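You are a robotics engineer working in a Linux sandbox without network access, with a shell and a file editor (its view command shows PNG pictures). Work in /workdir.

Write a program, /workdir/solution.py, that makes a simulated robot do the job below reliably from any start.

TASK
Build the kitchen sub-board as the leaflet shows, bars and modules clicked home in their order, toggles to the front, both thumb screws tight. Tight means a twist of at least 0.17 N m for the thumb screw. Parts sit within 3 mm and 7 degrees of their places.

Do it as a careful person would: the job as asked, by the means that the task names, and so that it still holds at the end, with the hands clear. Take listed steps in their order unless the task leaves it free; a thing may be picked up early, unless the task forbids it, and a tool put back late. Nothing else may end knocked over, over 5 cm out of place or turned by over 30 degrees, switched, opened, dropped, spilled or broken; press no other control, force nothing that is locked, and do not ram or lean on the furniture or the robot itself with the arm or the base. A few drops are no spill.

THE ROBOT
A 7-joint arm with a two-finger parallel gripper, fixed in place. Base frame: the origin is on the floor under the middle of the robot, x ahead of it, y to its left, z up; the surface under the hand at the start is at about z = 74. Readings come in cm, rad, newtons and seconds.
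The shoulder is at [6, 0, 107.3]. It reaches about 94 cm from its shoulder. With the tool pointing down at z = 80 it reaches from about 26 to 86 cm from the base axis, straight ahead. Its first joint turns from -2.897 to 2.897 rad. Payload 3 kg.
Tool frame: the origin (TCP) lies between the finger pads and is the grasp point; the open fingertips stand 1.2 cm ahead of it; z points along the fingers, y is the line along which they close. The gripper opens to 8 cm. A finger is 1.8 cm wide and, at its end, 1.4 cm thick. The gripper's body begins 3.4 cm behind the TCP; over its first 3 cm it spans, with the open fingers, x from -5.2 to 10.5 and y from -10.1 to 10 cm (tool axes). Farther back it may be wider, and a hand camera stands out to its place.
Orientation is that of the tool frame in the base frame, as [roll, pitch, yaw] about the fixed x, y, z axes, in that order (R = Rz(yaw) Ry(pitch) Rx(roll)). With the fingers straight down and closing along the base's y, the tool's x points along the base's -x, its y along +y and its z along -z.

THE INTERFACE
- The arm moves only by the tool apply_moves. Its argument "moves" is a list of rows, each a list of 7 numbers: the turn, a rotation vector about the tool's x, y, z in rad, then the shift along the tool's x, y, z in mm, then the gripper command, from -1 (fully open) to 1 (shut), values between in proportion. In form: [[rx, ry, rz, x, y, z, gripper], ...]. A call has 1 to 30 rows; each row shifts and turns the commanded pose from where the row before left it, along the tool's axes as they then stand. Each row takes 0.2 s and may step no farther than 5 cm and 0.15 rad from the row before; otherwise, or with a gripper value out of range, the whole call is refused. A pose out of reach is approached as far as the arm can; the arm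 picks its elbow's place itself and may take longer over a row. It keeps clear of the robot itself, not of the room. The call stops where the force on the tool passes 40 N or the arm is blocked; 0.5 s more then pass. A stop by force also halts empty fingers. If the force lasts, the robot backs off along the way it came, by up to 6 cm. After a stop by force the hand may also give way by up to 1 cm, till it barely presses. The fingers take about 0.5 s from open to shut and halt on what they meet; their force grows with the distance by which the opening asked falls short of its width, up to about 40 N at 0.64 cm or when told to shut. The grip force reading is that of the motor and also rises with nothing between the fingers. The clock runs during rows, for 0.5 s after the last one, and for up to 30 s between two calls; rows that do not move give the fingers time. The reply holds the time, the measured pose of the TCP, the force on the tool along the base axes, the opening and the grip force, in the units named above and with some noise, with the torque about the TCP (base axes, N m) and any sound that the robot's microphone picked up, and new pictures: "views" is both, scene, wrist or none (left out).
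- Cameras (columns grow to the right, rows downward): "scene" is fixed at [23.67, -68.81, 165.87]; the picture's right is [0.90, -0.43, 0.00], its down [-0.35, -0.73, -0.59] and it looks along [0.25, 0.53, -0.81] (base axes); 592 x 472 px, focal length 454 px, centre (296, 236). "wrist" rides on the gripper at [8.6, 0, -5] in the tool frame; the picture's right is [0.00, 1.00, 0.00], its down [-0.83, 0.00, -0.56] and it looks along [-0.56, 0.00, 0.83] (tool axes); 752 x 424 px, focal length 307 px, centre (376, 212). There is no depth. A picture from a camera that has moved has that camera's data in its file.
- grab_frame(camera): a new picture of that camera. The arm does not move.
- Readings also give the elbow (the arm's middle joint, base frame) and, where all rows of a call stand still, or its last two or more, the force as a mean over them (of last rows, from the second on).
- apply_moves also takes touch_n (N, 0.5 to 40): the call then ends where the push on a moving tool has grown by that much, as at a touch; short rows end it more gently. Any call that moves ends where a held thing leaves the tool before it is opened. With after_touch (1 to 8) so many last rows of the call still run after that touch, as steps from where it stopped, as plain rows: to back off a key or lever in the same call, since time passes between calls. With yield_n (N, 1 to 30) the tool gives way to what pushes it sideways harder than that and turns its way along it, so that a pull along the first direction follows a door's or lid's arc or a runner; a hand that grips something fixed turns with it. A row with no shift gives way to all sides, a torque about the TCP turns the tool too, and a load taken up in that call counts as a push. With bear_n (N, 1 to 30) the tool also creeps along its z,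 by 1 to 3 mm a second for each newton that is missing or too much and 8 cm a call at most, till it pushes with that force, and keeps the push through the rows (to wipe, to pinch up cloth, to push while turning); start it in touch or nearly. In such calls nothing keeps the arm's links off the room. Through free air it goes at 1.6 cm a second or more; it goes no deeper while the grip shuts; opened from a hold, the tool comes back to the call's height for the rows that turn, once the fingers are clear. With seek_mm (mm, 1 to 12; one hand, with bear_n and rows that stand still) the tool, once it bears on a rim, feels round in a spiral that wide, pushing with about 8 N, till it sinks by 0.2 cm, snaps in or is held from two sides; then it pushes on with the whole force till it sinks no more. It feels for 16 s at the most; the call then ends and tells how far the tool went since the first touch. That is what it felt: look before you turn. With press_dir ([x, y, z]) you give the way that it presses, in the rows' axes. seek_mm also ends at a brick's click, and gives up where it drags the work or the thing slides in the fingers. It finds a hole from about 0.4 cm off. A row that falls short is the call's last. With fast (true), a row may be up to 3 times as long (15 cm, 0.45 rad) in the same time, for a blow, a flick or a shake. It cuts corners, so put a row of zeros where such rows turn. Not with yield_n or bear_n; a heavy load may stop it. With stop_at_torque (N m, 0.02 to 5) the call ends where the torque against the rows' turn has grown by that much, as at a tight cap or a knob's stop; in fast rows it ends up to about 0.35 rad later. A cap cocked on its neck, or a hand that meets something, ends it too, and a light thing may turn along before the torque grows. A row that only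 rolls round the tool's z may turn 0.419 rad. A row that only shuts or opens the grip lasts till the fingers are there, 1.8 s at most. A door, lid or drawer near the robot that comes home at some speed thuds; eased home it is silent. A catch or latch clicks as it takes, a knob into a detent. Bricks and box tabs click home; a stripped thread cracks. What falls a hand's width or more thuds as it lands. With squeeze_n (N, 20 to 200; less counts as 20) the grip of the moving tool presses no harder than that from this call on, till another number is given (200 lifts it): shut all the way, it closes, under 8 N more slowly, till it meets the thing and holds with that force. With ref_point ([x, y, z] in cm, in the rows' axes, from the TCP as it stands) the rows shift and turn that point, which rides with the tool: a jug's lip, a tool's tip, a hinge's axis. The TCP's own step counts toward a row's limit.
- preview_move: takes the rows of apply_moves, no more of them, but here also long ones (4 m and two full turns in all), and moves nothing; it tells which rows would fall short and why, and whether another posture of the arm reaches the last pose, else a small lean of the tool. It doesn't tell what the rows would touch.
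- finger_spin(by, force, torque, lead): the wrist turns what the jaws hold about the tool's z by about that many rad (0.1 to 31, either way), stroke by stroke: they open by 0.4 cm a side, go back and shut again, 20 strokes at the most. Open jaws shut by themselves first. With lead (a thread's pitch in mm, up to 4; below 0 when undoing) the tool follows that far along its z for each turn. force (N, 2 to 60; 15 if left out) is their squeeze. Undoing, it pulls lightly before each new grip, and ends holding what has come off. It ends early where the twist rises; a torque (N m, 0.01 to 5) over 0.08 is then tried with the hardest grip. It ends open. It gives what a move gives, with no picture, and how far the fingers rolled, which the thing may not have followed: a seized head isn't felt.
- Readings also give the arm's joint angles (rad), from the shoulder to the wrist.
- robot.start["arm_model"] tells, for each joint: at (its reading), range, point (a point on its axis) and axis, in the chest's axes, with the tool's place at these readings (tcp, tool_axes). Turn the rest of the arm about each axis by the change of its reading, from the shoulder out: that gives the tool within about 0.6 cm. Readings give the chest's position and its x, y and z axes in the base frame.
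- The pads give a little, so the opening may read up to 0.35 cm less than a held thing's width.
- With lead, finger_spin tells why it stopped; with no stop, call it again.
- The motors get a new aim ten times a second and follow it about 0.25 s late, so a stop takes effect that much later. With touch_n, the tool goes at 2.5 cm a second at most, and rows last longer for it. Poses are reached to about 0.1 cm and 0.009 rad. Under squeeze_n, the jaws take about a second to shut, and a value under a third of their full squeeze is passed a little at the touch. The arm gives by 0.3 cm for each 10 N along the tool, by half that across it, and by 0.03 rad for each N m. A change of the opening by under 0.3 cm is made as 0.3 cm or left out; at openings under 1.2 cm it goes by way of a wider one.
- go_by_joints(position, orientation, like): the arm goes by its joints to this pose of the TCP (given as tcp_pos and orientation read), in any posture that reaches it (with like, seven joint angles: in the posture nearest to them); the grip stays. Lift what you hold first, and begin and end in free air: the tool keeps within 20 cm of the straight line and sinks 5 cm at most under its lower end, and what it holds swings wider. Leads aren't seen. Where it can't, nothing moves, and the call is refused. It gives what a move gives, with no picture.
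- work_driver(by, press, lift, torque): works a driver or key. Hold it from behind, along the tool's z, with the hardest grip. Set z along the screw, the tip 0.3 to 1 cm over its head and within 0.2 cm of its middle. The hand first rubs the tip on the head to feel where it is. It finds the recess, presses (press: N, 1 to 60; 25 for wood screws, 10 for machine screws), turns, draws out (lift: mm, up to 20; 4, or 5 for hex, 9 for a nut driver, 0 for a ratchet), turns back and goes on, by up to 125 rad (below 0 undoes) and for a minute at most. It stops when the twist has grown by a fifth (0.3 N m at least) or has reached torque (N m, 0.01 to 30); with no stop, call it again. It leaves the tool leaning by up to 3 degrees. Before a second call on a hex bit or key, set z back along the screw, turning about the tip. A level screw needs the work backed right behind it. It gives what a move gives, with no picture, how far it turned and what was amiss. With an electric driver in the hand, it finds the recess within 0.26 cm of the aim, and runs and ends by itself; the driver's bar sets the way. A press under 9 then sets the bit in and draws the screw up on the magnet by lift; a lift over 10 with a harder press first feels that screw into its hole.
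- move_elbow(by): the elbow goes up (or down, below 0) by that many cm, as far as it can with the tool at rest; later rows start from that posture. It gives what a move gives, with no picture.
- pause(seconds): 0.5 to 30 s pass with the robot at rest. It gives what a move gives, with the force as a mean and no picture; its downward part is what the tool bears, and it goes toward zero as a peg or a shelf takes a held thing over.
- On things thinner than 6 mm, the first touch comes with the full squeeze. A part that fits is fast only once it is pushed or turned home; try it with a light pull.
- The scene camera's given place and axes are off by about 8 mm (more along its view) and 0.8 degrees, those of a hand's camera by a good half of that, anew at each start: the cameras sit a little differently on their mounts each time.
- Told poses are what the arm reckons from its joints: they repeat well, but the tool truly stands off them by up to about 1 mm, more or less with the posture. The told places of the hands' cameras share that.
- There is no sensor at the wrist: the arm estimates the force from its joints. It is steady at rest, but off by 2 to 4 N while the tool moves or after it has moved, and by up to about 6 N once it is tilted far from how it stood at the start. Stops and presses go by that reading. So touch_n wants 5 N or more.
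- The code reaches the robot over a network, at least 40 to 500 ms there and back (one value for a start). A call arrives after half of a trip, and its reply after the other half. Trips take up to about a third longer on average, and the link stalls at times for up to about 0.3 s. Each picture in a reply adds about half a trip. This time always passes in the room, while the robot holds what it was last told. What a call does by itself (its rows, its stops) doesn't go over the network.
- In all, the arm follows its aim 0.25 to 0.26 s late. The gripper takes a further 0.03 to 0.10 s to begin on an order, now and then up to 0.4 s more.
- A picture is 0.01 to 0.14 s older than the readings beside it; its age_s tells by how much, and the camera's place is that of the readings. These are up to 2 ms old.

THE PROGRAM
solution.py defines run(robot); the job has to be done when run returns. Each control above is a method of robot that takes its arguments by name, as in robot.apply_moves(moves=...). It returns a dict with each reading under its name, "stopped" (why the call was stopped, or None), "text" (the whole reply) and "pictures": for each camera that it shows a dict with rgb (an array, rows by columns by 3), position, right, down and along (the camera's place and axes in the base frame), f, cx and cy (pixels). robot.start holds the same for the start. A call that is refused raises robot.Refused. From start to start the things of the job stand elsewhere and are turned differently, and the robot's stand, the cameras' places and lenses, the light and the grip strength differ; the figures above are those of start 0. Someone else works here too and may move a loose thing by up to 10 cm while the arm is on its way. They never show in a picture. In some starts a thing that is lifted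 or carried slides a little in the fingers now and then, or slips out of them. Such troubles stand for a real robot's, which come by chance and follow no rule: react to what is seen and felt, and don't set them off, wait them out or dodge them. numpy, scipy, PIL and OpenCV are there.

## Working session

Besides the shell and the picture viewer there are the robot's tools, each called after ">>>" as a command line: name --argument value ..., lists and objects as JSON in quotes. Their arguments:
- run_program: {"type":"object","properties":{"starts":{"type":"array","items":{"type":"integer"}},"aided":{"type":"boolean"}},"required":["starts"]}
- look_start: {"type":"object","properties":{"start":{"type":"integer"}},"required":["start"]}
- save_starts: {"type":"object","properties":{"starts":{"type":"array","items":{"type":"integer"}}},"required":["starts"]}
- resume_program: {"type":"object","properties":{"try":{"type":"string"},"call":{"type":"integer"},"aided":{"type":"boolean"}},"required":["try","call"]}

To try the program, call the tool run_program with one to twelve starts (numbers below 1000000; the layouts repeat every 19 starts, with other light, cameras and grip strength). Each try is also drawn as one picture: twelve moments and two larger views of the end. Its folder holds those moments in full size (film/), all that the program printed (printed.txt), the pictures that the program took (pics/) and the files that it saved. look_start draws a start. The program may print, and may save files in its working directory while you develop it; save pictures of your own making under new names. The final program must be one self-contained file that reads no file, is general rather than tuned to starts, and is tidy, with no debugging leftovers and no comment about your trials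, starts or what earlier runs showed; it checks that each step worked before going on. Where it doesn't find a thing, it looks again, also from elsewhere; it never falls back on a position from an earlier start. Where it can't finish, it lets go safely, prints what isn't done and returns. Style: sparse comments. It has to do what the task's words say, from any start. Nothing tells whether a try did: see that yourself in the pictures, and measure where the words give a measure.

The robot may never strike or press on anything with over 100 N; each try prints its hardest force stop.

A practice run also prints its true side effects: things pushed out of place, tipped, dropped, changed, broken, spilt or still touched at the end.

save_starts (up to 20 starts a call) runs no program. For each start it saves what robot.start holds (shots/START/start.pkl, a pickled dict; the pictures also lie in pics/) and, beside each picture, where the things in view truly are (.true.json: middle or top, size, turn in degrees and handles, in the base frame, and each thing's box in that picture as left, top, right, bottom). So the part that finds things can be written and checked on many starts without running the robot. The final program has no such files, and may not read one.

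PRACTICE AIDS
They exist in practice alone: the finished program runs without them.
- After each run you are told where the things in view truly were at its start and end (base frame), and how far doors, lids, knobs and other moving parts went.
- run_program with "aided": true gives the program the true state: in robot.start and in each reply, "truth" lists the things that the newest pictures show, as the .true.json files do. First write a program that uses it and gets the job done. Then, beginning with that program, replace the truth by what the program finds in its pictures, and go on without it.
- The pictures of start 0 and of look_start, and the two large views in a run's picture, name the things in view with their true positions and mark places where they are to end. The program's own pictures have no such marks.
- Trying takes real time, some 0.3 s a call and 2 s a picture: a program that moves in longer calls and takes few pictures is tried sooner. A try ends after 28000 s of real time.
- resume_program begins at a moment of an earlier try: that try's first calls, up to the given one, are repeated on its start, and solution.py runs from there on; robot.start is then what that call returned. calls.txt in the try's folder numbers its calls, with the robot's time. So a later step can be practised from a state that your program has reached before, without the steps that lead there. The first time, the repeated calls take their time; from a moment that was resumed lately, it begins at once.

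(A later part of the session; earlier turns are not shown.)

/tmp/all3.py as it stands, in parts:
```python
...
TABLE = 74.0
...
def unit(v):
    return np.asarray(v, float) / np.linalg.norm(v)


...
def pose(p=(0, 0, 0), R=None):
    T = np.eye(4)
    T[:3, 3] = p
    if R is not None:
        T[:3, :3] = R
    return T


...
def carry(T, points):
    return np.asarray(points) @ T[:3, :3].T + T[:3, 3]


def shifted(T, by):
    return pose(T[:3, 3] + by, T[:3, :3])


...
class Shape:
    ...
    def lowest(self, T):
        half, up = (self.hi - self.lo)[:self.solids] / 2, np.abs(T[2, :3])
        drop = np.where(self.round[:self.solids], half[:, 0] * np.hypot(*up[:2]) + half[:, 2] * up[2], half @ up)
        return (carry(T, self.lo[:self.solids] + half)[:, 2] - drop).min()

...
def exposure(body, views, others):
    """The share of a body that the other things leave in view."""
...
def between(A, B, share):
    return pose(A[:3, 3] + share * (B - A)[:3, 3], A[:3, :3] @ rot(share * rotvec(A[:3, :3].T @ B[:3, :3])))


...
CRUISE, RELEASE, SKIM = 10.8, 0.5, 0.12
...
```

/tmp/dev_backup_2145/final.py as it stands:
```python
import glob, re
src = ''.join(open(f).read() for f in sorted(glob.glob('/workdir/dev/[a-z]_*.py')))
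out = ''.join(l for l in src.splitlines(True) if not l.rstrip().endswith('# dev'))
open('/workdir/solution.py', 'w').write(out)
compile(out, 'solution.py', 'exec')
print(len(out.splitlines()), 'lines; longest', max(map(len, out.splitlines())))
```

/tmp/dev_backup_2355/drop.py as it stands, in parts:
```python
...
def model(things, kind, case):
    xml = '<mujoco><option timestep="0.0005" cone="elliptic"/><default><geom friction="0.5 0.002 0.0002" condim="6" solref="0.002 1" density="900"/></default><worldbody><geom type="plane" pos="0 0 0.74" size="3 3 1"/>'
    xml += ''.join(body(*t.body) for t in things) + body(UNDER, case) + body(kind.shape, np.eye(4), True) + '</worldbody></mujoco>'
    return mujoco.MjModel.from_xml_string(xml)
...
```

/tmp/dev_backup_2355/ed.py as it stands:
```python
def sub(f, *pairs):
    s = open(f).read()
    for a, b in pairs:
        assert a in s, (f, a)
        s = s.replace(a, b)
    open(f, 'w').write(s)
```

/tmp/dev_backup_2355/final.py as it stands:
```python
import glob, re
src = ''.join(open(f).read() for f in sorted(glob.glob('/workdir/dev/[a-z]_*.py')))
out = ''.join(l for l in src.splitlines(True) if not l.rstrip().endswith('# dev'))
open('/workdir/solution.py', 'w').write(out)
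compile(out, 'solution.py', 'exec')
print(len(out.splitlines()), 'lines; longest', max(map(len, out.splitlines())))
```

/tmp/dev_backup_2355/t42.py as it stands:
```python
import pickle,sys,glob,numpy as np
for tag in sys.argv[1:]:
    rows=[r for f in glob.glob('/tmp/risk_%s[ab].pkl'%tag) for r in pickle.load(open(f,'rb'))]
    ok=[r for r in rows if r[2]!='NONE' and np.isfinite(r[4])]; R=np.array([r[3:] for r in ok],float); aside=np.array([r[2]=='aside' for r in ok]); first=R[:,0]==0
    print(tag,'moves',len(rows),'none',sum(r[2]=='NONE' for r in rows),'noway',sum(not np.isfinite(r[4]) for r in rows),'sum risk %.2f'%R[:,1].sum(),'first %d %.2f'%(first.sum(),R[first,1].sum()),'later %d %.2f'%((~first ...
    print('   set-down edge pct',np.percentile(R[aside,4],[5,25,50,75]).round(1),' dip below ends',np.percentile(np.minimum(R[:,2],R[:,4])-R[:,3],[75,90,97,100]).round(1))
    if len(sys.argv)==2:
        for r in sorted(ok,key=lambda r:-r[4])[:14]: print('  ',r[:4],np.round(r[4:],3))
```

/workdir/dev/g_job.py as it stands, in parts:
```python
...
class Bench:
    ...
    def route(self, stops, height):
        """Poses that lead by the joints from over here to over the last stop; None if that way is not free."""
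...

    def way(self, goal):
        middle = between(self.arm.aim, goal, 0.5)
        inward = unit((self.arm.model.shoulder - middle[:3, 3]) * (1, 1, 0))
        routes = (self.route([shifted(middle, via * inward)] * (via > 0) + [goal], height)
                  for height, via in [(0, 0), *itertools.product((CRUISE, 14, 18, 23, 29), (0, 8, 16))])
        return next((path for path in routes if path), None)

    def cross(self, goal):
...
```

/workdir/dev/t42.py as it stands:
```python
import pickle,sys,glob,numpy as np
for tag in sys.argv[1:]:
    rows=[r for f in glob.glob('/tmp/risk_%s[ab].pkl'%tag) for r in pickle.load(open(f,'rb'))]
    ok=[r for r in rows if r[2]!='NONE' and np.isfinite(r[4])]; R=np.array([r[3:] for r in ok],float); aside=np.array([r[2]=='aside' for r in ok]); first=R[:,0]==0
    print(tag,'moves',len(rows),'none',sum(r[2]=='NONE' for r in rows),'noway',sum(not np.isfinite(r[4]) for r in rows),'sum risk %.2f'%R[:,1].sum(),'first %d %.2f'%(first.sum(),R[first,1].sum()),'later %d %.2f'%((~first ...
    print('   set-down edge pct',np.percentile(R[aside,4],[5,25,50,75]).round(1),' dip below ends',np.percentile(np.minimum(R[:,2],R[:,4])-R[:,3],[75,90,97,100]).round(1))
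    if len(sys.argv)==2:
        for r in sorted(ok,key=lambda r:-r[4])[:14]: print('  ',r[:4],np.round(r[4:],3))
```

```bash
cd /workdir/dev; cat h_work.py i_main.py
```

```text
# ---------------------------------------------------------------- the work

TWIST = 0.28
PATIENCE = 30


class Job(Bench):
    def __init__(self, robot):
        super().__init__(robot)
        self.steps = leaflet_steps()
        self.spot = None
        self.fresh = self.inspected = False
        self.mishaps = Trouble, robot.Refused, ValueError, cv2.error

    # ------------------------------------------------------------ taking and setting down

    def refit(self, thing, T, views, rise=1e-5):
        others = self.scene(thing)
        T, support = refine(thing.shape, T, views, others, (6, 3, 2, 1.5), (1, 1, rise, 1e-6, 1e-6, 0.3))
        return support * agreement(thing.shape, T, views, others), T

    def relook(self, thing, views):
        """Fits a thing anew where it is thought to be; gives the merit."""
        merit, T = self.refit(thing, thing.T, views)
        if merit < 0.75 * thing.merit:
            starts = [shifted(thing.T, rot(Z * turn) @ X * 0.7) for turn in np.arange(6) * np.pi / 3]
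            merit, T = max([(merit, T)] + [self.refit(thing, start, views) for start in starts],
                           key=lambda fit: fit[0] + 0.05 * (fit[1] is T))
        note('  relook %.2f/%.2f' % (merit, thing.merit), 10 * (T - thing.T)[:3, 3], np.degrees(angle_between(T, thing.T)))  # dev
        if merit > max(0.2, 0.55 * thing.merit):
            thing.T = T
        elif not self.fresh or (merit < 0.12 and agreement(*thing.body, views, self.scene(thing), unseen=2) < 2):
            keep('lost', views[-1], [thing.body])  # dev
            self.forget(thing)
            raise Trouble('the %s is not where it was' % thing.kind.name)
        return merit

    def check_neighbours(self, thing, view):
        for other in self.loose():
            seen = sample(view.clear, view.project(carry(other.T, other.shape.corners))).mean() > 0.6
            if other is not thing and seen and np.linalg.norm(other.middle - thing.middle) < 16 + other.shape.radius:
                if agreement(other.shape, other.T, [view], self.scene(other), unseen=1.0) < 0.3:
                    keep('neighbour', view, [other.body])  # dev
                    self.spot = other.middle
                    raise Trouble('the %s has been moved' % other.kind.name)

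    def learn_facing(self, thing):
        """Looks at the two sides of a thing of which only one bears a mark."""
        mark = thing.T[:3, 2 if thing.kind is CARTRIDGE else 1] * (1 if thing.kind is CARTRIDGE else -1)
        outward = heading(thing.middle - self.arm.model.shoulder)
        sides = [heading(-mark), heading(mark)] if abs(mark[2]) < 0.8 else [outward, outward + 1]
        views = []
        for side in sides:
            views += self.glance(thing.middle, side, 0.85 if abs(mark[2]) < 0.8 else 1.2, 21)
            if views:
                self.relook(thing, views)
                thing.T, vote = facing(thing.kind, thing.T, views, self.scene(thing))
                note('  facing', vote, thing.T[:3, 1:3].T.ravel())  # dev
                keep('facing', views[-1], [thing.body])  # dev
                thing.facing_known = vote > 0.2
                if thing.facing_known:
                    break

    def lower(self, goal, slack=0.3):
        """Goes straight down to a pose, feeling for anything in the way."""
        arm = self.arm
        above = shifted(goal, Z * (arm.T - goal)[2, 3])
        if self.planner.forearm_room(arm.model.solve([goal], [arm.q])[0])[0] < 0:
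            raise Trouble('the forearm would not keep clear')
        arm.settle(above, 0.1)
        arm.nudge((goal - above)[:3, 3], step=0.5, touch_n=8)
        if (arm.T - goal)[2, 3] > slack:
            note('  blocked', arm.T[:3, 3] - goal[:3, 3], arm.force, arm.stopped[:60])  # dev
            raise Trouble('something is in the way')

    def rise(self):
        """Goes straight up, and gives way to the side where the hand rubs on something."""
        arm = self.arm
        for force in (15, 15, 25, 35):
            if arm.follow([self.raised(arm.aim)], step=1.5, touch_n=force) or not arm.stopped:
                return
            note('  rubs', arm.T[:3, 3], arm.force)  # dev
            arm.nudge(0.2 * rot(Z * heading(arm.force))[:, 0])
        raise Trouble('the hand is caught')

    def check_edge(self, grommet, views):
        """A grommet looks much the same on any of its four edges; close pictures along its groove tell which."""
        shape, others = grommet.shape, self.scene(grommet)
        fits = [self.refit(grommet, rolled(shape, grommet.T, quarters), views) for quarters in range(4)]
        gains = [preference((shape, T), (shape, fits[0][1]), views, others) + 3 * (m - fits[0][0]) for m, T in fits]
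        note('  edge', np.array(gains))  # dev
        if max(gains) > 0.38:
            grommet.T = fits[np.argmax(gains)][1]
            raise Trouble('the grommet stands on another edge')

    def take(self, move):
        arm, thing = self.arm, move.thing
        thing.T, self.spot, self.move = move.source, thing.middle, move
        self.planner.failed.append(thing.T @ move.grip)
        arm.asked = 8
        self.travel(self.raised(shifted(thing.T @ move.grip, 3 * Z)))
        views = [arm.look()]
        first = self.relook(thing, views)
        if not self.fresh:
            self.check_neighbours(thing, views[0])
        arm.asked = move.opening
        arm.follow([self.raised(shifted(thing.T @ move.grip, 3 * Z))])
        self.lower(thing.T @ move.grip)
        views.append(arm.look())
        merit, T = self.refit(thing, thing.T, views, 0.1)
        note('  second %.2f' % merit, 10 * (T - thing.T)[:3, 3], np.degrees(angle_between(T, thing.T)))  # dev
        if merit > 0.45 * first and near(thing.kind, T, thing.T, 0.4, 0.15):
            thing.T = T
        elif first > 0.35 and merit < 0.3 * first:
            self.forget(thing)
            raise Trouble('the %s is not between the fingers' % thing.kind.name)
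        keep('grasp', views[-1], [thing.body])  # dev
        if thing.kind is GROMMET and move.width < 1.5 and abs(thing.T[2, 1]) < 0.1 and not self.in_case(thing):
            self.check_edge(thing, views)
        grasp = thing.T @ move.grip
        arm.settle(shifted(grasp, Z * max(0, SKIM - table_room(grasp, move.width)[0])), 0.04 if move.rough else 0.08)
        if move.rough:
            arm.jaws(0, squeeze_n=20)
            move.width = arm.width
        arm.jaws(move.width - 0.5, squeeze_n=200)
        off = inv(arm.T) @ thing.T @ move.grip
        note('  width', arm.width, arm.reply['finger_force'], 'off', 10 * off[:3, 3], np.degrees(rotvec(off[:3, :3])))  # dev
        if abs(arm.width - move.width) < 0.3 and arm.width > 0.25:
            self.held, self.hold = thing, pose(off[:3, 3] * (1, 0, 1), rot(rotvec(off[:3, :3]) * Y)) @ inv(move.grip)
            arm.least = max(arm.width - 0.38, 0.12)
            if arm.nudge(Z * 2, step=1, touch_n=20):
                self.planner.failed.pop()
                return
            note('  caught', arm.force, arm.T[:3, 3] - grasp[:3, 3], arm.stopped)  # dev
        self.held, arm.least = None, 0.0
        arm.jaws(move.opening)
        self.forget(thing)
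        raise Trouble('the %s does not come with the fingers' % thing.kind.name)

    def in_hand(self):
        """Measures how the thing sits between the fingers, where it may have slid; gives the picture."""
        arm, thing = self.arm, self.held
        view, others = arm.look(), self.scene(thing)
        spread = (0.15, 0.04, 0.1, 0.02 if thing.kind is COVER else 0.004, 0.08, 0.004)
        down = unit(Z - 3 * arm.T[2, :3] * (1, 0, 1))

        def fit(slide=0.0, turn=0.0):
            start = arm.T @ turned(shifted(self.hold, slide * down), Y * turn, Z * min(slide, 0.8))
            T, support = refine(thing.shape, start, [view], others, (8, 4, 2, 1.5), spread, arm.T)
            return support * agreement(thing.shape, T, [view], others), T

        merit, T = fit()
        first = merit  # dev
        for enough, least, slides, turns in ((0.5, 0, 4, 1), (0.3, 0.4, 7, 4)):
            if merit < enough:
                starts = itertools.product(0.35 * np.arange(slides), 0.15 * np.arange(-turns, turns + 1))
                slid = max(itertools.starmap(fit, starts), key=lambda f: f[0])
                merit, T = slid if slid[0] > max(least, merit + 0.1) else (merit, T)
        change = inv(arm.T) @ T @ inv(self.hold)
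        note('  in hand', first, merit, 10 * change[:3, 3], np.degrees(rotvec(change[:3, :3])))  # dev
        keep('hand', view, [(thing.shape, T), self.case.body, (thing.shape, arm.T @ self.hold)])  # dev
        # A grommet shows too little to better the first measure, unless it has slid.
        if merit > 0.22 and (thing.kind is not GROMMET or np.linalg.norm(change[:3, 3]) > 0.2):
            self.hold = squared(inv(arm.T) @ T)
        return view

    def release(self, opening):
        arm, thing = self.arm, self.held
        thing.T, self.held, arm.least = arm.T @ self.hold, None, 0.0
        arm.jaws(opening)

    def put_down(self):
        """Sets the held thing on a free spot; False if it has to be looked for there."""
        arm, thing, move, planner = self.arm, self.held, self.move, self.planner
        goal = planner.resting_place(move, self.hold)
        if goal is None:
            raise Trouble('there is no room to set the %s down' % thing.kind.name)
        spots, middle = planner.spots, carry(goal, thing.shape.middle)
        planner.spots = spots[np.linalg.norm(spots[:, :2] - middle[:2], axis=1) > 5]
        self.travel(self.raised(goal @ inv(self.hold)))
        if not move.rough:
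            self.in_hand()
        tool = goal @ inv(self.hold)
        floor = shifted(tool, Z * max(-0.3, SKIM - table_room(tool, move.width)[0] - 0.1))
        arm.follow([self.raised(tool)])
        self.lower(shifted(tool, Z * (1.5 if move.rough else 0.8)), 1.0 if move.rough else 2.0)
        if not arm.stopped:
            arm.settle(shifted(tool, Z * (arm.T - tool)[2, 3]), 0.06)
            arm.nudge(Z * (floor - arm.T)[2, 3], step=0.12, touch_n=6)
        note('  down', 10 * (arm.T - tool)[:3, 3], arm.force, bool(arm.stopped), goal[:3, 3], goal[2, :3])  # dev
        sure = (arm.T - tool)[2, 3] < 0.6 and not move.rough and thing.kind is not SCREW
        self.release(move.width + 1.2)
        planner.spots, thing.T = spots, shifted(goal, Z * (TABLE - thing.shape.lowest(goal)))
        planner.used[thing.kind].append(middle)
        arm.nudge(Z * 3, step=1)
        if not sure:
            self.forget(thing)
            arm.asked = 8
            self.take_stock(middle)

    def drag(self, thing, tool, by, on_top):
        """Slides a thing along, before the shut fingertips or under them."""
        arm, grip = self.arm, inv(thing.T) @ tool
        note('== drag', thing.kind.name, carry(inv(self.case.T), thing.middle), (inv(self.case.T) @ thing.T)[:3, 0], carry(inv(self.case.T), tool[:3, 3]), by @ self.case.T[:3, :3], on_top)  # dev
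        self.planner.failed.append(tool)
        arm.asked = 8
        self.travel(self.raised(tool))
        self.relook(thing, [arm.look()])
        arm.jaws(0)
        tool = shifted(thing.T @ grip, Z * 0.8 * on_top)
        self.lower(tool, 0.6 if on_top else 0.3)
        arm.settle(tool, 0.06)
        legs = int(np.linalg.norm(by) / 1.5) + 1
        for depth in [1.6] + [0.6] * (legs - 1):
            if on_top and arm.force[2] < 5:
                if arm.nudge(Z * max(-depth, TABLE + 1.5 - arm.T[2, 3]), step=0.15, touch_n=5):
                    break
                arm.nudge(-Z * GIVE * 8)
            note('    leg', (arm.T - tool)[:3, 3] @ self.case.T[:3, :3], arm.force @ self.case.T[:3, :3])  # dev
            if not arm.nudge(by / legs, step=0.15, touch_n=14):
                break
        arm.nudge(0.5 * on_top * Z - 0.3 * unit(by))
        note('  dragged', (arm.T - tool)[:3, 3] @ self.case.T[:3, :3], arm.force, arm.stopped[:70])  # dev
        self.rise()
        thing.T, arm.asked = shifted(thing.T, by), 8
        self.forget(thing)
        self.take_stock(thing.middle)

    # ------------------------------------------------------------ fitting

    def check_case(self, view):
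        """Corrects the case's pose by a picture taken right over the place of work."""
        case = next((thing for thing in self.things if thing.fitted and thing.kind is COVER), self.case)
        others = self.scene(case, self.held) + [(self.held.shape, self.arm.T @ self.hold)]
        T, support = refine(case.shape, case.T, [view], others, (3, 2, 1.5), (0.1, 0.1, 0.05, 1e-4, 1e-4, 0.002))
        note('  case', support, 10 * (T - case.T)[:3, 3] @ T[:3, :3])  # dev
        if support > 0.25 and self.held.kind is not COVER:
            self.move_case(T @ inv(case.T))

    def insert(self, step):
        arm, thing, move, fit = self.arm, self.held, self.move, FITS[step.kind]

        def tool(height=0.0, aside=0.0):
            return self.case.T @ shifted(step.place, (aside, 0, height)) @ inv(self.hold)

        def height():
            return (arm.T - tool())[2, 3]

        def measure():
            view, slide = self.in_hand(), self.hold @ move.grip
            room = self.planner.gaps(tool()[None], move.width, move.width, self.planner.obstacles(thing)).min()
            if room < -0.15 or np.linalg.norm(slide[:3, 3]) > 1.2 or angle_between(slide, np.eye(4)) > 0.3:
                raise Trouble('the %s has slid in the fingers' % thing.kind.name)
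            return view

        def where(what):  # dev
            note('  ' + what, 10 * (inv(self.case.T @ step.place) @ arm.T @ self.hold)[:3, 3], 'F', arm.force @ self.case.T[:3, :3], arm.stopped[15:60])  # dev

        self.spot = tool()[:3, 3]
        self.travel(self.raised(tool(0, fit.aside)))
        measure()
        arm.follow([self.raised(tool(0, fit.aside))])
        self.lower(tool(fit.entry + 0.45, fit.aside), 0.8)
        for _ in range(3):
            if arm.stopped:
                arm.nudge(Z * max(0.3, fit.entry + 0.45 - height()), step=0.4)
            self.check_case(measure())
            arm.settle(tool(fit.entry + 0.35))
            where('over')  # dev
            clicks, arm.asked = arm.clicks, 0 if fit.force > 10 else arm.asked
            arm.nudge(-Z * (fit.entry + 0.6), step=0.15, touch_n=min(10, fit.force))
            where('touch')  # dev
            if thing.kind is SCREW and height() < 0.1:
                raise Trouble('the thumb screw does not meet its thread')
            if height() > fit.inside:
                arm.bear(min(fit.force, 15), 2, seek_mm=3)
                where('seek')  # dev
            if height() < fit.inside and np.linalg.norm((arm.T - tool())[:2, 3]) < 0.45:
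                break
            arm.nudge(Z * (fit.entry + 0.6 - height()), step=0.4)
        else:
            raise Trouble('the %s does not go in' % thing.kind.name)
        if fit.force > 10:
            arm.bear(fit.force)
            where('press')  # dev
            arm.nudge(Z * GIVE * fit.force)
        step.felt_home = arm.clicks > clicks if fit.clicks else thing.kind is COVER and abs(height()) < 0.2
        self.release(move.width + (1.2 if thing.kind is SCREW else RELEASE))
        self.finish(step, thing)

    def finish(self, step, thing):
        """Presses or screws home a thing that sits in its place, and checks it."""
        thing.T = self.case.T @ step.place
        self.spot, step.presses = thing.middle, step.presses + 1
        self.forget(thing)
        if thing.kind is SCREW:
            step.felt_home = self.tighten(thing)
        self.rise()
        if FITS[thing.kind].spot and not step.felt_home:
            step.felt_home = self.press(thing)
        view, others = self.arm.look(), self.scene()
        T, support = refine(thing.shape, thing.T, [view], others, (6, 3, 2, 1.5), SNUG)
        merit = support * agreement(thing.shape, T, [view], others)
        note('  after', merit, 10 * (inv(thing.T) @ T)[:3, 3], 'home', step.felt_home)  # dev
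        keep('after', view, [thing.body, self.case.body])  # dev
        if not step.felt_home or merit < FITS[thing.kind].merit or not near(thing.kind, T, thing.T, 0.28, 0.1):
            raise Trouble('the %s is not home' % thing.kind.name)
        self.things.append(thing)
        step.thing, thing.fitted = thing, True

    def upright_pose(self, point, opening, turns):
        """The handiest pose with the fingers down at a point."""
        poses = np.array([pose(point, rot(Z * turn) @ DOWN) for turn in heading(self.case.T[:, 0]) + turns])
        room = self.planner.gaps(poses, opening, opening, self.planner.obstacles()).min(1)
        cost = self.planner.reach_cost(poses) - 5 * np.minimum(room, 0.4)
        return poses[np.argmin(cost + [0.2 * angle_between(T, self.arm.T) for T in poses])]

    def press(self, thing):
        """Pushes a part with the shut fingertips; tells whether it clicked or stands as low as it should."""
        arm, clicks, fit = self.arm, self.arm.clicks, FITS[thing.kind]
        T = self.upright_pose(carry(thing.T, fit.spot) + 1.2 * Z, 0, np.arange(4) * np.pi / 2)
        arm.asked = 0
        self.travel(self.raised(T))
        self.lower(shifted(T, Z * 0.8), 0.6)
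        arm.settle(shifted(T, Z * (arm.T - T)[2, 3]), 0.06)
        arm.nudge(-Z * 1.1, step=0.15, touch_n=8)
        for force in (27, 30) if fit.clicks else (15,):
            if arm.clicks == clicks and (arm.T - T)[2, 3] > -0.25:
                arm.bear(force)
                note('  tip', force, 10 * (inv(T) @ arm.T)[:3, 3] * (1, 1, -1), arm.force)  # dev
        high = (arm.T - T)[2, 3]
        arm.nudge(Z * 1.5, step=0.5)
        self.rise()
        if thing.kind is GROMMET and 0.24 < high < 0.6:
            # On any but its lower edge it stands proud.
            self.things.append(Thing(GROMMET, shifted(rolled(thing.shape, thing.T, 2), Z * high), 0.3))
            raise Trouble('the grommet is the wrong way up')
        return arm.clicks > clicks or -0.2 < high < (0.08 if fit.clicks else 0.24)

    def tighten(self, screw):
        arm = self.arm
        point = carry(screw.T, (0, 0, 3.25))
        if tilts(arm.T[None])[0] > 0.04 or np.linalg.norm(arm.T[:3, 3] - point) > 0.35 or arm.width < 3:
            T = self.upright_pose(point, 3.7, np.arange(8) * np.pi / 4)
            if np.linalg.norm(arm.T[:3, 3] - point) < 3:
                self.rise()
            arm.asked = 3.7
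            self.travel(self.raised(T))
            self.lower(T)
            arm.settle(T, 0.05)
        for _ in range(6):
            arm.spin(by=31, force=15, torque=TWIST, lead=0.7)
            note('  spin', arm.reply.get('fingers rolled'), 10 * (arm.T[:3, 3] - point), arm.stopped)  # dev
            if 'nothing' in arm.stopped or arm.T[2, 3] < point[2] - 1.2:
                break
            if arm.stopped:
                further = arm.spin(by=2, force=40, torque=TWIST)
                note('  check', further, arm.stopped)  # dev
                if 'twist' in arm.stopped and further < 0.3:
                    return True
        return False

    # ------------------------------------------------------------ the whole job

    def in_case(self, thing):
        return (np.abs(carry(inv(self.case.T), thing.middle)[:2]) < (14.5, 9.3)).all()

    def sits(self, thing, goal, height):
        off = carry(thing.T - goal, thing.shape.middle)
        return np.linalg.norm(off[:2]) < 0.3 and off[2] < height and near(thing.kind, thing.T, goal, 9, 0.3)

    def advance(self, step):
        """Makes one move towards filling a place."""
        kind, goal = step.kind, self.case.T @ step.place
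        things = sorted(self.loose(kind), key=lambda thing: (
            not self.in_case(thing), thing.T[2, 2] < 0.9, np.linalg.norm(thing.middle - goal[:3, 3])))
        for thing in things:
            if step.presses and kind.alike is not None and not thing.facing_known:
                thing.T = min(thing.T, thing.T @ kind.alike, key=lambda T: angle_between(T, goal))
            if step.felt_home and self.sits(thing, goal, 0.22):
                step.thing, thing.T, thing.fitted = thing, goal, True
                return
            if step.presses < 2 and self.sits(thing, goal, FITS[kind].inside + 0.1):
                step.felt_home, self.arm.asked = False, 8
                return self.finish(step, thing)
        step.felt_home, step.presses = False, 0
        strays = [thing for thing in self.loose() if self.in_case(thing) and thing.kind is not kind]
        things = strays or [thing for thing in things if self.in_case(thing)] or things
        if not things:
            step.moves += PATIENCE // 4
            raise Trouble('the %s is not in sight' % kind.name)
        self.spot = things[0].middle
        if not things[0].facing_known:
            self.learn_facing(things[0])
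        direct = (self.planner.direct(thing, goal) for thing in things if thing.facing_known and not strays)
        move = next(filter(None, itertools.chain(direct, map(self.planner.aside, things))), None)
        if move:
            note('==', move.thing.kind.name, 'final' if move.final else 'rough' if move.rough else 'aside', move.grip[:3, 3], move.width, np.degrees(tilts(np.array([move.source @ move.grip]))), move.thing.middle, 't=%.0f' % self.arm.reply['time_s'])  # dev
            self.take(move)
            return self.insert(step) if move.final else self.put_down()
        slide = self.planner.drag(things[0])
        if not slide:
            self.forget(things[0])
            raise Trouble('the %s cannot be taken' % things[0].kind.name)
        return self.drag(things[0], *slide)

    def free_hand(self):
        arm = self.arm
        if self.held and not arm.least:
            self.held.T = arm.T @ self.hold
            self.spot = self.held.middle
            self.forget(self.held)
            self.held = None
        self.rise()
        if self.held:
            self.put_down()

    def prepare(self):
        """Surveys the bench, from other places if the first go fails."""
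        for skew in (0, 1, -1):
            try:
                return self.survey(skew)
            except self.mishaps as trouble:
                note('TROUBLE', traceback.format_exc())  # dev
                self.things.clear()
                self.arm.mount[:] = np.eye(4)
                if skew < 0:
                    raise trouble

    def build(self):
        """Works through the steps. After any trouble it frees the hand and looks how things lie."""
        troubled, self.spot = any(map(self.missing, LOOSE)), self.case.middle
        while not all(step.done for step in self.steps):
            step = next(step for step in self.steps if not step.done)
            step.moves += 1
            try:
                self.fresh = troubled
                if troubled:
                    self.free_hand()
                    self.arm.asked, troubled = 8, False
                    self.take_stock(self.spot)
                if step.kind is COVER and not self.inspected:
                    self.inspected = self.inspect()
                else:
                    self.advance(step)
            except self.mishaps as trouble:
                note('TROUBLE', trouble if isinstance(trouble, Trouble) else traceback.format_exc(), self.arm.T[:3, 3], 't=%.0f' % self.arm.reply['time_s'])  # dev
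                troubled = True
                step.moves += 1
                if step.moves > PATIENCE:
                    raise trouble
                print('Looking again (%s): %s.' % (step.kind.name, trouble))
            if step.moves > PATIENCE and not step.done:
                raise Trouble('the %s could not be brought to its place' % step.kind.name)

    def retire(self):
        """Sets down what it may hold and lifts the hand clear."""
        arm = self.arm
        with contextlib.suppress(*self.mishaps):
            self.free_hand()
        with contextlib.suppress(*self.mishaps):
            if self.held:
                arm.nudge(Z * (TABLE + 1.5 - arm.T[2, 3]), step=0.4, touch_n=6)
                self.release(arm.width + 1.2)
        arm.follow([self.raised(arm.aim, 20)], touch_n=15)


def run(robot):
    job = Job(robot)
    try:
        job.prepare()
        job.build()
    except job.mishaps as trouble:
        print('Stopped: %s.' % trouble)
    job.retire()
    left = [step.kind.name for step in job.steps if not step.done]
    print('Not done: %s.' % ', '.join(left) if left else 'The sub-board is built.')
```

```bash
cd /workdir/dev; cp g_job.py /tmp/g_job_before_via.py; python - <<'E'
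from ed import sub
sub('g_job.py', ('''    def way(self, goal):
        middle = between(self.arm.aim, goal, 0.5)
        inward = unit((self.arm.model.shoulder - middle[:3, 3]) * (1, 1, 0))
        routes = (self.route([shifted(middle, via * inward)] * (via > 0) + [goal], height)
                  for height, via in [(0, 0), *itertools.product((CRUISE, 14, 18, 23, 29), (0, 8, 16))])
        return next((path for path in routes if path), None)
''', '''    def exposure(self, path):
        """How near to the table's edge, for its height, a path takes the held thing: from 0 (far) to 1."""
        spots, shape, poses = self.planner.spots, self.held.shape, np.array(path) @ self.hold
        apart, nearest = KDTree(spots[:, :2]).query([carry(T, shape.middle)[:2] for T in poses])
        heights = np.array([max(shape.lowest(T) - TABLE, 0) for T in poses])
        return np.exp(-np.maximum(spots[nearest, 2] - apart / 2, 0) / (0.4 * heights + 1.2)).mean()

    def way(self, goal):
        """A free path to over a pose. With a thing in hand it bends outward where that keeps it off the edge."""
        def bent(share, inward, height):
            T = between(self.arm.aim, goal, share)
            via = shifted(T, inward * unit((self.arm.model.shoulder - T[:3, 3]) * (1, 1, 0)))
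            return self.route([via] * (inward != 0) + [goal], height)

        low = {outward: bent(0.35, -outward, 0) for outward in ((0, 8, 16) if self.held else (0,))}
        if self.held and low[0]:
            return low[min(filter(low.get, low), key=lambda outward: self.exposure(low[outward]) + outward / 800)]
        high = (bent(0.5, inward, height) for height in (CRUISE, 14, 18, 23, 29) for inward in (0, 8, 16))
        return next(filter(None, itertools.chain([low[0]], high)), None)
'''))
E
export OMP_NUM_THREADS=1 OPENBLAS_NUM_THREADS=1
(python t41.py ya 0.3 0 1 2 3 4 5 6 7 8 9 & python t41.py yb 0.3 10 11 12 13 14 15 16 17 18 & wait); python t42.py x y
```

```text
128s
130s
Traceback (most recent call last):
  File "/workdir/dev/t42.py", line 4, in <module>
    ok=[r for r in rows if r[2]!='NONE' and np.isfinite(r[4])]; R=np.array([r[3:] for r in ok],float); aside=np.array([r[2]=='aside' for r in ok]); first=R[:,0]==0
                                                                                                                                                          ~^^^^^
IndexError: too many indices for array: array is 1-dimensional, but 2 were indexed
```

```bash
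cd /workdir/dev; ls -la /tmp/risk_*; python t42.py y
```

```text
-rw-r--r-- 1 agent agent 27088 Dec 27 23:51 /tmp/risk_conea.pkl
-rw-r--r-- 1 agent agent 25195 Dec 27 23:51 /tmp/risk_coneb.pkl
-rw-r--r-- 1 agent agent 27088 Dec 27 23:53 /tmp/risk_edgea.pkl
-rw-r--r-- 1 agent agent 25195 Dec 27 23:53 /tmp/risk_edgeb.pkl
-rw-r--r-- 1 agent agent 27088 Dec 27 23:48 /tmp/risk_olda.pkl
-rw-r--r-- 1 agent agent 25195 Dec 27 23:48 /tmp/risk_oldb.pkl
-rw-r--r-- 1 agent agent 27088 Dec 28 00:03 /tmp/risk_ya.pkl
-rw-r--r-- 1 agent agent 25195 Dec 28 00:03 /tmp/risk_yb.pkl
y moves 589 none 1 noway 0 sum risk 3.22 first 379 2.85 later 209 0.38
   set-down edge pct [ 9.8 14.6 17.  17. ]  dip below ends [ 0.   0.   2.4 12. ]
   (1, 'surge carrier', 'aside', 0) [ 0.06  7.4   2.6  14.6 ]
   (12, 'surge cartridge', 'aside', 0) [ 0.057  5.     5.    17.   ]
   (6, 'surge cartridge', 'aside', 0) [ 0.053  9.8    5.    17.   ]
   (18, 'thumb screw', 'aside', 0) [ 0.048  2.6    2.6   17.   ]
   (5, 'grommet', 'aside', 0) [ 0.047  2.6    2.6   17.   ]
   (4, 'grommet', 'final', 0) [ 0.042  2.6    2.6   14.6  ]
   (12, 'surge carrier', 'aside', 1) [ 0.039  9.8    7.4   19.4  ]
   (10, 'surge carrier', 'aside', 0) [ 0.039  5.     5.    11.6  ]
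   (0, 'grommet', 'final', 0) [ 0.039  2.6    2.6   31.2  ]
   (15, 'thumb screw', 'final', 0) [ 0.038  5.     5.    17.   ]
   (18, 'grommet', 'final', 0) [ 0.038  2.6    2.6   31.2  ]
   (5, 'safety switch', 'final', 0) [ 0.037  5.     5.    24.2  ]
   (4, 'surge carrier', 'aside', 0) [0.03 7.4  7.4  9.8 ]
   (9, 'grommet', 'final', 0) [ 0.03  5.    5.   14.6 ]
```

```bash
cd /workdir/dev; python t42.py edge y | grep moves; python final.py; python lint.py; cp /workdir/solution.py /tmp/final_0005.py; rm -rf /tmp/dev_backup_0005; mkdir /tmp/dev_backup_0005; cp [a-z]_*.py /tmp/dev_backup_0005/
```

```text
edge moves 589 none 1 noway 0 sum risk 4.10 first 379 3.66 later 209 0.44
y moves 589 none 1 noway 0 sum risk 3.22 first 379 2.85 later 209 0.38
2476 lines; longest 120
unused def run
attrs never read set()
```

>>> run_program --starts '[98,99,100,101,102]'

```text
start 98: the program ran to its end; ended at 2646 s after 909 calls; force stops 1, the hardest at 40 N; side effects: none; picture: runs/048_start98/film.png
truly, at the start (base frame, cm): cable grommet middle [37.7, 13.0, 75.2], turned 134.0 degrees; cable grommet middle [63.0, 3.3, 75.2], turned -180.0 degrees; cable grommet middle [67.9, -7.2, 75.2], turned -23.0 degrees; cable grommet middle [50.7, 0.5, 75.2], turned 40.0 degrees; board cover middle [79.3, 19.9, 75.9], turned -39.0 degrees; ten amp breaker middle [36.1, 55.9, 77.7], turned -52.0 degrees; twenty amp breaker middle [27.7, 55.2, 77.7], turned -50.0 degrees; sixteen amp breaker middle [28.1, 61.6, 77.7], turned -51.0 degrees; thirty-two amp breaker middle [19.1, 66.3, 77.7], turned -24.0 degrees; blank module middle [30.8, 76.5, 74.9], turned 79.0 degrees; sixteen amp breaker middle [17.1, 77.5, 77.7], turned -40.0 degrees; twenty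 amp breaker middle [22.3, 42.8, 77.7], turned -48.0 degrees; main switch module middle [19.8, 48.8, 77.7], turned -54.0 degrees; safety switch module middle [11.0, 55.9, 75.8], turned 86.0 degrees; surge arrester carrier middle [3.4, 68.9, 74.9], turned 2.0 degrees; surge cartridge middle [11.9, 41.3, 74.9], turned -29.0 degrees
truly, at the end (base frame, cm): cable grommet middle [31.7, 32.5, 76.9], turned 135.0 degrees; cable grommet middle [39.5, 24.7, 76.9], turned -45.0 degrees; board cover middle [41.3, 34.2, 80.1], turned -45.0 degrees; ten amp breaker middle [47.1, 28.6, 79.6], turned -45.0 degrees; twenty amp breaker middle [44.5, 31.1, 79.6], turned -45.0 degrees; sixteen amp breaker middle [43.3, 32.4, 79.6], turned -45.0 degrees; thirty-two amp breaker middle [40.7, 34.9, 79.6], turned -45.0 degrees; blank module middle [48.4, 27.3, 79.2], turned -45.0 degrees; sixteen amp breaker middle [45.8, 29.8, 79.6], turned -45.0 degrees; twenty amp breaker middle [42.0, 33.7, 79.6], turned -45.0 degrees; main switch module middle [35.0, 40.7, 79.6], turned -45.0 degrees; safety switch module middle [37.5, 38.1, 79.6], turned -45.0 degrees; surge cartridge middle [39.5, 36.2, 80.7], turned -45.0 degrees; thumb screw middle [54.2, 30.2, 80.8], turned 60.0 degrees; thumb screw middle [28.5, 38.4, 80.8], turned 47.0 degrees; leaflet middle [57.5, 60.5, 87.3], turned -38.0 degrees
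Looking again (earth bar): it slipped out of the fingers.
Looking again (earth bar): it slipped out of the fingers.
Looking again (blank module): it slipped out of the fingers.
Looking again (blank module): it slipped out of the fingers.
The sub-board is built.

start 99: the program ran to its end; ended at 1855 s after 755 calls; force stops 0; side effects: none; picture: runs/048_start99/film.png
truly, at the start (base frame, cm): cable grommet middle [65.9, 5.1, 75.2], turned 81.0 degrees; cable grommet middle [51.6, 9.8, 75.2], turned -173.0 degrees; cable grommet middle [37.5, 31.3, 75.2], turned -96.0 degrees; cable grommet middle [72.6, 2.9, 75.2], turned 133.0 degrees; board cover middle [79.7, 16.6, 75.9], turned 136.0 degrees; ten amp breaker middle [40.1, 58.4, 77.7], turned -52.0 degrees; twenty amp breaker middle [35.7, 62.6, 77.7], turned -38.0 degrees; sixteen amp breaker middle [32.9, 66.5, 77.7], turned -37.0 degrees; thirty-two amp breaker middle [27.9, 69.5, 77.7], turned -35.0 degrees; blank module middle [29.2, 79.8, 77.3], turned -32.0 degrees; sixteen amp breaker middle [14.9, 77.8, 77.7], turned -77.0 degrees; twenty amp breaker middle [29.4, 50.6, 77.7], turned -47.0 degrees; main switch module middle [28.0, 56.2, 77.7], turned -40.0 degrees; safety switch module middle [18.5, 60.9, 77.7], turned -53.0 degrees; surge arrester carrier middle [25.6, 41.2, 74.9], turned 38.0 degrees; surge cartridge middle [45.8, 72.0, 74.9], turned -29.0 degrees
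truly, at the end (base frame, cm): cable grommet middle [46.6, 31.7, 76.9], turned -45.0 degrees; cable grommet middle [38.8, 39.5, 76.9], turned 135.0 degrees; board cover middle [48.4, 41.4, 80.1], turned 135.0 degrees; ten amp breaker middle [54.2, 35.6, 79.6], turned -44.0 degrees; twenty amp breaker middle [51.6, 38.2, 79.6], turned -45.0 degrees; sixteen amp breaker middle [50.3, 39.5, 79.6], turned -45.0 degrees; thirty-two amp breaker middle [47.8, 42.0, 79.6], turned -45.0 degrees; blank module middle [55.4, 34.4, 79.2], turned -45.0 degrees; sixteen amp breaker middle [52.9, 36.9, 79.6], turned -45.0 degrees; twenty amp breaker middle [49.1, 40.7, 79.6], turned -45.0 degrees; main switch module middle [42.1, 47.7, 79.6], turned -45.0 degrees; safety switch module middle [44.6, 45.2, 79.6], turned -45.0 degrees; surge cartridge middle [46.6, 43.2, 80.7], turned -45.0 degrees; thumb screw middle [61.3, 37.3, 80.8], turned 36.0 degrees; thumb screw middle [35.6, 45.5, 80.8], turned -148.0 degrees; leaflet middle [74.3, 62.5, 87.3], turned -40.0 degrees
Looking again (neutral bar): the neutral bar is not where it was.
The sub-board is built.

start 100: the program ran to its end; ended at 1759 s after 693 calls; force stops 0; side effects: none; picture: runs/048_start100/film.png
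truly, at the start (base frame, cm): cable grommet middle [49.8, -0.7, 75.2], turned 17.0 degrees; cable grommet middle [30.8, 26.1, 75.2], turned 159.0 degrees; cable grommet middle [30.8, 16.1, 75.2], turned -116.0 degrees; cable grommet middle [49.9, 25.2, 75.2], turned -129.0 degrees; board cover middle [72.1, 24.2, 75.9], turned 148.0 degrees; ten amp breaker middle [26.7, 61.7, 77.7], turned -54.0 degrees; twenty amp breaker middle [18.4, 59.7, 77.7], turned -42.0 degrees; sixteen amp breaker middle [9.6, 61.9, 77.7], turned -13.0 degrees; thirty-two amp breaker middle [24.4, 69.4, 77.7], turned -61.0 degrees; blank module middle [13.9, 74.4, 74.9], turned -60.0 degrees; sixteen amp breaker middle [6.8, 81.8, 77.7], turned -54.0 degrees; twenty amp breaker middle [16.2, 50.8, 77.7], turned -46.0 degrees; main switch module middle [11.4, 39.9, 77.7], turned -44.0 degrees; safety switch module middle [6.0, 44.9, 77.7], turned -53.0 degrees; surge arrester carrier middle [-10.6, 69.0, 74.9], turned -21.0 degrees; surge cartridge middle [19.9, 30.8, 74.9], turned -3.0 degrees
truly, at the end (base frame, cm): cable grommet middle [24.6, 39.5, 76.9], turned -45.0 degrees; cable grommet middle [32.5, 31.7, 76.9], turned -45.0 degrees; board cover middle [34.3, 41.4, 80.1], turned -45.0 degrees; ten amp breaker middle [40.0, 35.6, 79.6], turned -45.0 degrees; twenty amp breaker middle [37.5, 38.2, 79.6], turned -45.0 degrees; sixteen amp breaker middle [36.2, 39.5, 79.6], turned -45.0 degrees; thirty-two amp breaker middle [33.7, 42.0, 79.6], turned -45.0 degrees; blank module middle [41.3, 34.4, 79.2], turned -45.0 degrees; sixteen amp breaker middle [38.7, 36.9, 79.6], turned -45.0 degrees; twenty amp breaker middle [34.9, 40.7, 79.6], turned -45.0 degrees; main switch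 module middle [27.9, 47.7, 79.6], turned -45.0 degrees; safety switch module middle [30.5, 45.2, 79.6], turned -45.0 degrees; surge cartridge middle [32.4, 43.3, 80.7], turned -45.0 degrees; thumb screw middle [47.2, 37.3, 80.8], turned 8.0 degrees; thumb screw middle [21.4, 45.5, 80.8], turned -173.0 degrees; leaflet middle [51.4, 71.6, 87.3], turned -46.0 degrees
The sub-board is built.

start 101: the program ran to its end; ended at 1685 s after 697 calls; force stops 0; side effects: none; picture: runs/048_start101/film.png
truly, at the start (base frame, cm): cable grommet middle [35.7, 21.5, 75.2], turned -160.0 degrees; cable grommet middle [66.0, 7.2, 75.2], turned 62.0 degrees; cable grommet middle [58.0, 1.1, 75.2], turned 70.0 degrees; cable grommet middle [62.7, -3.6, 75.2], turned -117.0 degrees; board cover middle [75.5, 22.7, 75.9], turned -60.0 degrees; ten amp breaker middle [35.8, 53.9, 77.7], turned -45.0 degrees; twenty amp breaker middle [33.6, 59.5, 77.7], turned -60.0 degrees; sixteen amp breaker middle [30.5, 64.7, 77.7], turned -44.0 degrees; thirty-two amp breaker middle [32.1, 75.3, 77.7], turned -50.0 degrees; blank module middle [24.1, 67.0, 77.3], turned -50.0 degrees; sixteen amp breaker middle [14.6, 72.7, 77.7], turned -77.0 degrees; twenty amp breaker middle [26.9, 48.1, 77.7], turned -45.0 degrees; main switch module middle [23.0, 55.6, 77.7], turned -49.0 degrees; safety switch module middle [17.7, 58.8, 77.7], turned -53.0 degrees; surge arrester carrier middle [24.6, 35.8, 74.9], turned -112.0 degrees; surge cartridge middle [16.7, 44.4, 74.9], turned -179.0 degrees
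truly, at the end (base frame, cm): cable grommet middle [35.3, 36.0, 76.9], turned -45.0 degrees; cable grommet middle [43.1, 28.2, 76.9], turned 135.0 degrees; board cover middle [44.9, 37.8, 80.1], turned -45.0 degrees; ten amp breaker middle [50.6, 32.1, 79.6], turned -45.0 degrees; twenty amp breaker middle [48.1, 34.6, 79.6], turned -45.0 degrees; sixteen amp breaker middle [46.8, 35.9, 79.6], turned -45.0 degrees; thirty-two amp breaker middle [44.3, 38.5, 79.6], turned -45.0 degrees; blank module middle [51.9, 30.8, 79.2], turned -45.0 degrees; sixteen amp breaker middle [49.4, 33.4, 79.6], turned -45.0 degrees; twenty amp breaker middle [45.5, 37.2, 79.6], turned -44.0 degrees; main switch module middle [38.5, 44.2, 79.6], turned -45.0 degrees; safety switch module middle [41.1, 41.6, 79.6], turned -45.0 degrees; surge cartridge middle [43.0, 39.7, 80.7], turned 135.0 degrees; thumb screw middle [57.8, 33.7, 80.8], turned 9.0 degrees; thumb screw middle [32.0, 41.9, 80.8], turned -165.0 degrees; leaflet middle [59.0, 61.9, 87.3], turned -39.0 degrees
Looking again (20 A breaker): it slipped out of the fingers.
The sub-board is built.

start 102: the program ran to its end; ended at 2241 s after 833 calls; force stops 1, the hardest at 40 N; side effects: none; picture: runs/048_start102/film.png
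truly, at the start (base frame, cm): cable grommet middle [27.3, 26.0, 75.2], turned -145.0 degrees; cable grommet middle [50.2, 1.0, 75.2], turned 107.0 degrees; cable grommet middle [59.0, -3.0, 75.2], turned 173.0 degrees; board cover middle [72.6, 11.0, 75.9], turned 139.0 degrees; ten amp breaker middle [29.3, 56.6, 77.7], turned -66.0 degrees; twenty amp breaker middle [40.6, 59.0, 77.7], turned -47.0 degrees; sixteen amp breaker middle [20.8, 60.7, 77.7], turned -37.0 degrees; thirty-two amp breaker middle [36.1, 66.5, 77.7], turned -30.0 degrees; blank module middle [19.3, 70.5, 74.9], turned -119.0 degrees; sixteen amp breaker middle [4.6, 67.3, 77.7], turned -22.0 degrees; twenty amp breaker middle [19.1, 47.0, 77.7], turned -37.0 degrees; main switch module middle [14.2, 52.5, 77.7], turned -65.0 degrees; safety switch module middle [9.5, 60.6, 77.7], turned -73.0 degrees; surge arrester carrier middle [16.2, 35.7, 74.9], turned -165.0 degrees; surge cartridge middle [8.4, 44.3, 74.9], turned -105.0 degrees; neutral bar middle [43.6, 8.6, 74.7], turned 119.0 degrees
truly, at the end (base frame, cm): cable grommet middle [36.0, 28.2, 76.9], turned -45.0 degrees; cable grommet middle [28.2, 36.0, 76.9], turned -45.0 degrees; cable grommet middle [47.5, 39.7, 76.9], turned 135.0 degrees; board cover middle [37.8, 37.9, 80.1], turned -45.0 degrees; ten amp breaker middle [43.6, 32.1, 79.6], turned -45.0 degrees; twenty amp breaker middle [41.0, 34.6, 79.6], turned -45.0 degrees; sixteen amp breaker middle [39.7, 35.9, 79.6], turned -45.0 degrees; thirty-two amp breaker middle [37.2, 38.5, 79.6], turned -45.0 degrees; blank module middle [44.8, 30.8, 79.2], turned -45.0 degrees; sixteen amp breaker middle [42.3, 33.4, 79.6], turned -45.0 degrees; twenty amp breaker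 middle [38.5, 37.2, 79.6], turned -45.0 degrees; main switch module middle [31.5, 44.2, 79.6], turned -45.0 degrees; safety switch module middle [34.0, 41.6, 79.6], turned -45.0 degrees; surge cartridge middle [36.0, 39.7, 80.7], turned 135.0 degrees; thumb screw middle [50.7, 33.7, 80.8], turned 19.0 degrees; thumb screw middle [25.0, 41.9, 80.8], turned -163.0 degrees
Looking again (grommet): the grommet does not go in.
Looking again (surge cartridge): it slipped out of the fingers.
Looking again (16 A breaker): it slipped out of the fingers.
The sub-board is built.
```

View /workdir/runs/048_start102/film.png

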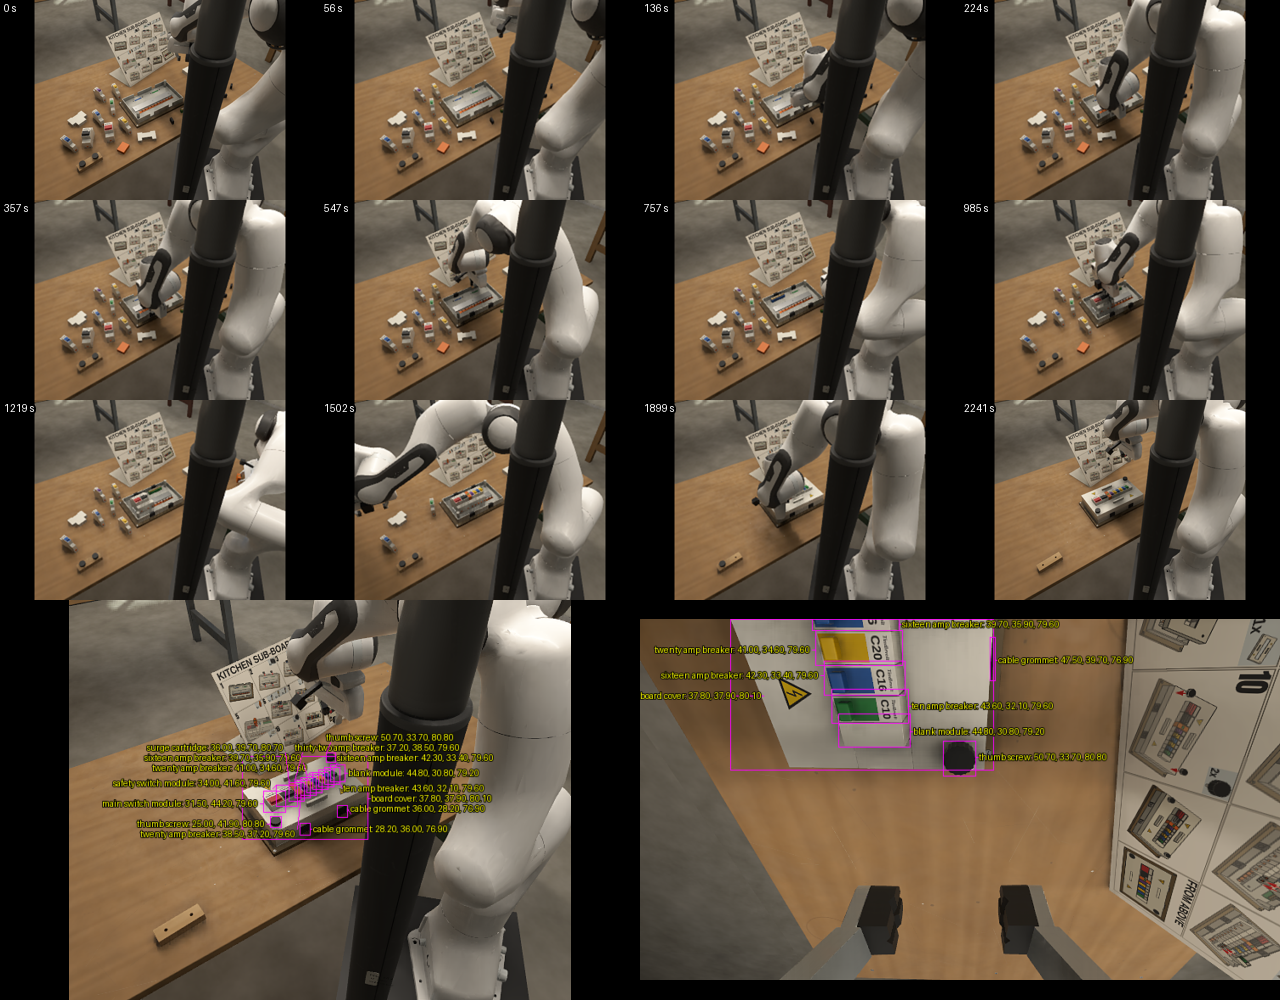

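```bash
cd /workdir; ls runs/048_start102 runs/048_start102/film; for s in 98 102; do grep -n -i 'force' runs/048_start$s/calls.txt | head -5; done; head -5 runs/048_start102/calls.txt
```

```text
runs/048_start102:
calls.txt
film
film.png
pics
printed.txt
solution.py

runs/048_start102/film:
00_0s.png
01_56s.png
02_136s.png
03_224s.png
04_357s.png
05_547s.png
06_757s.png
07_985s.png
08_1219s.png
09_1502s.png
10_1899s.png
11_2241s.png
1 1.1 s apply_moves
2 3.6 s apply_moves
3 4.9 s apply_moves
4 7.0 s apply_moves
5 8.3 s apply_moves
```

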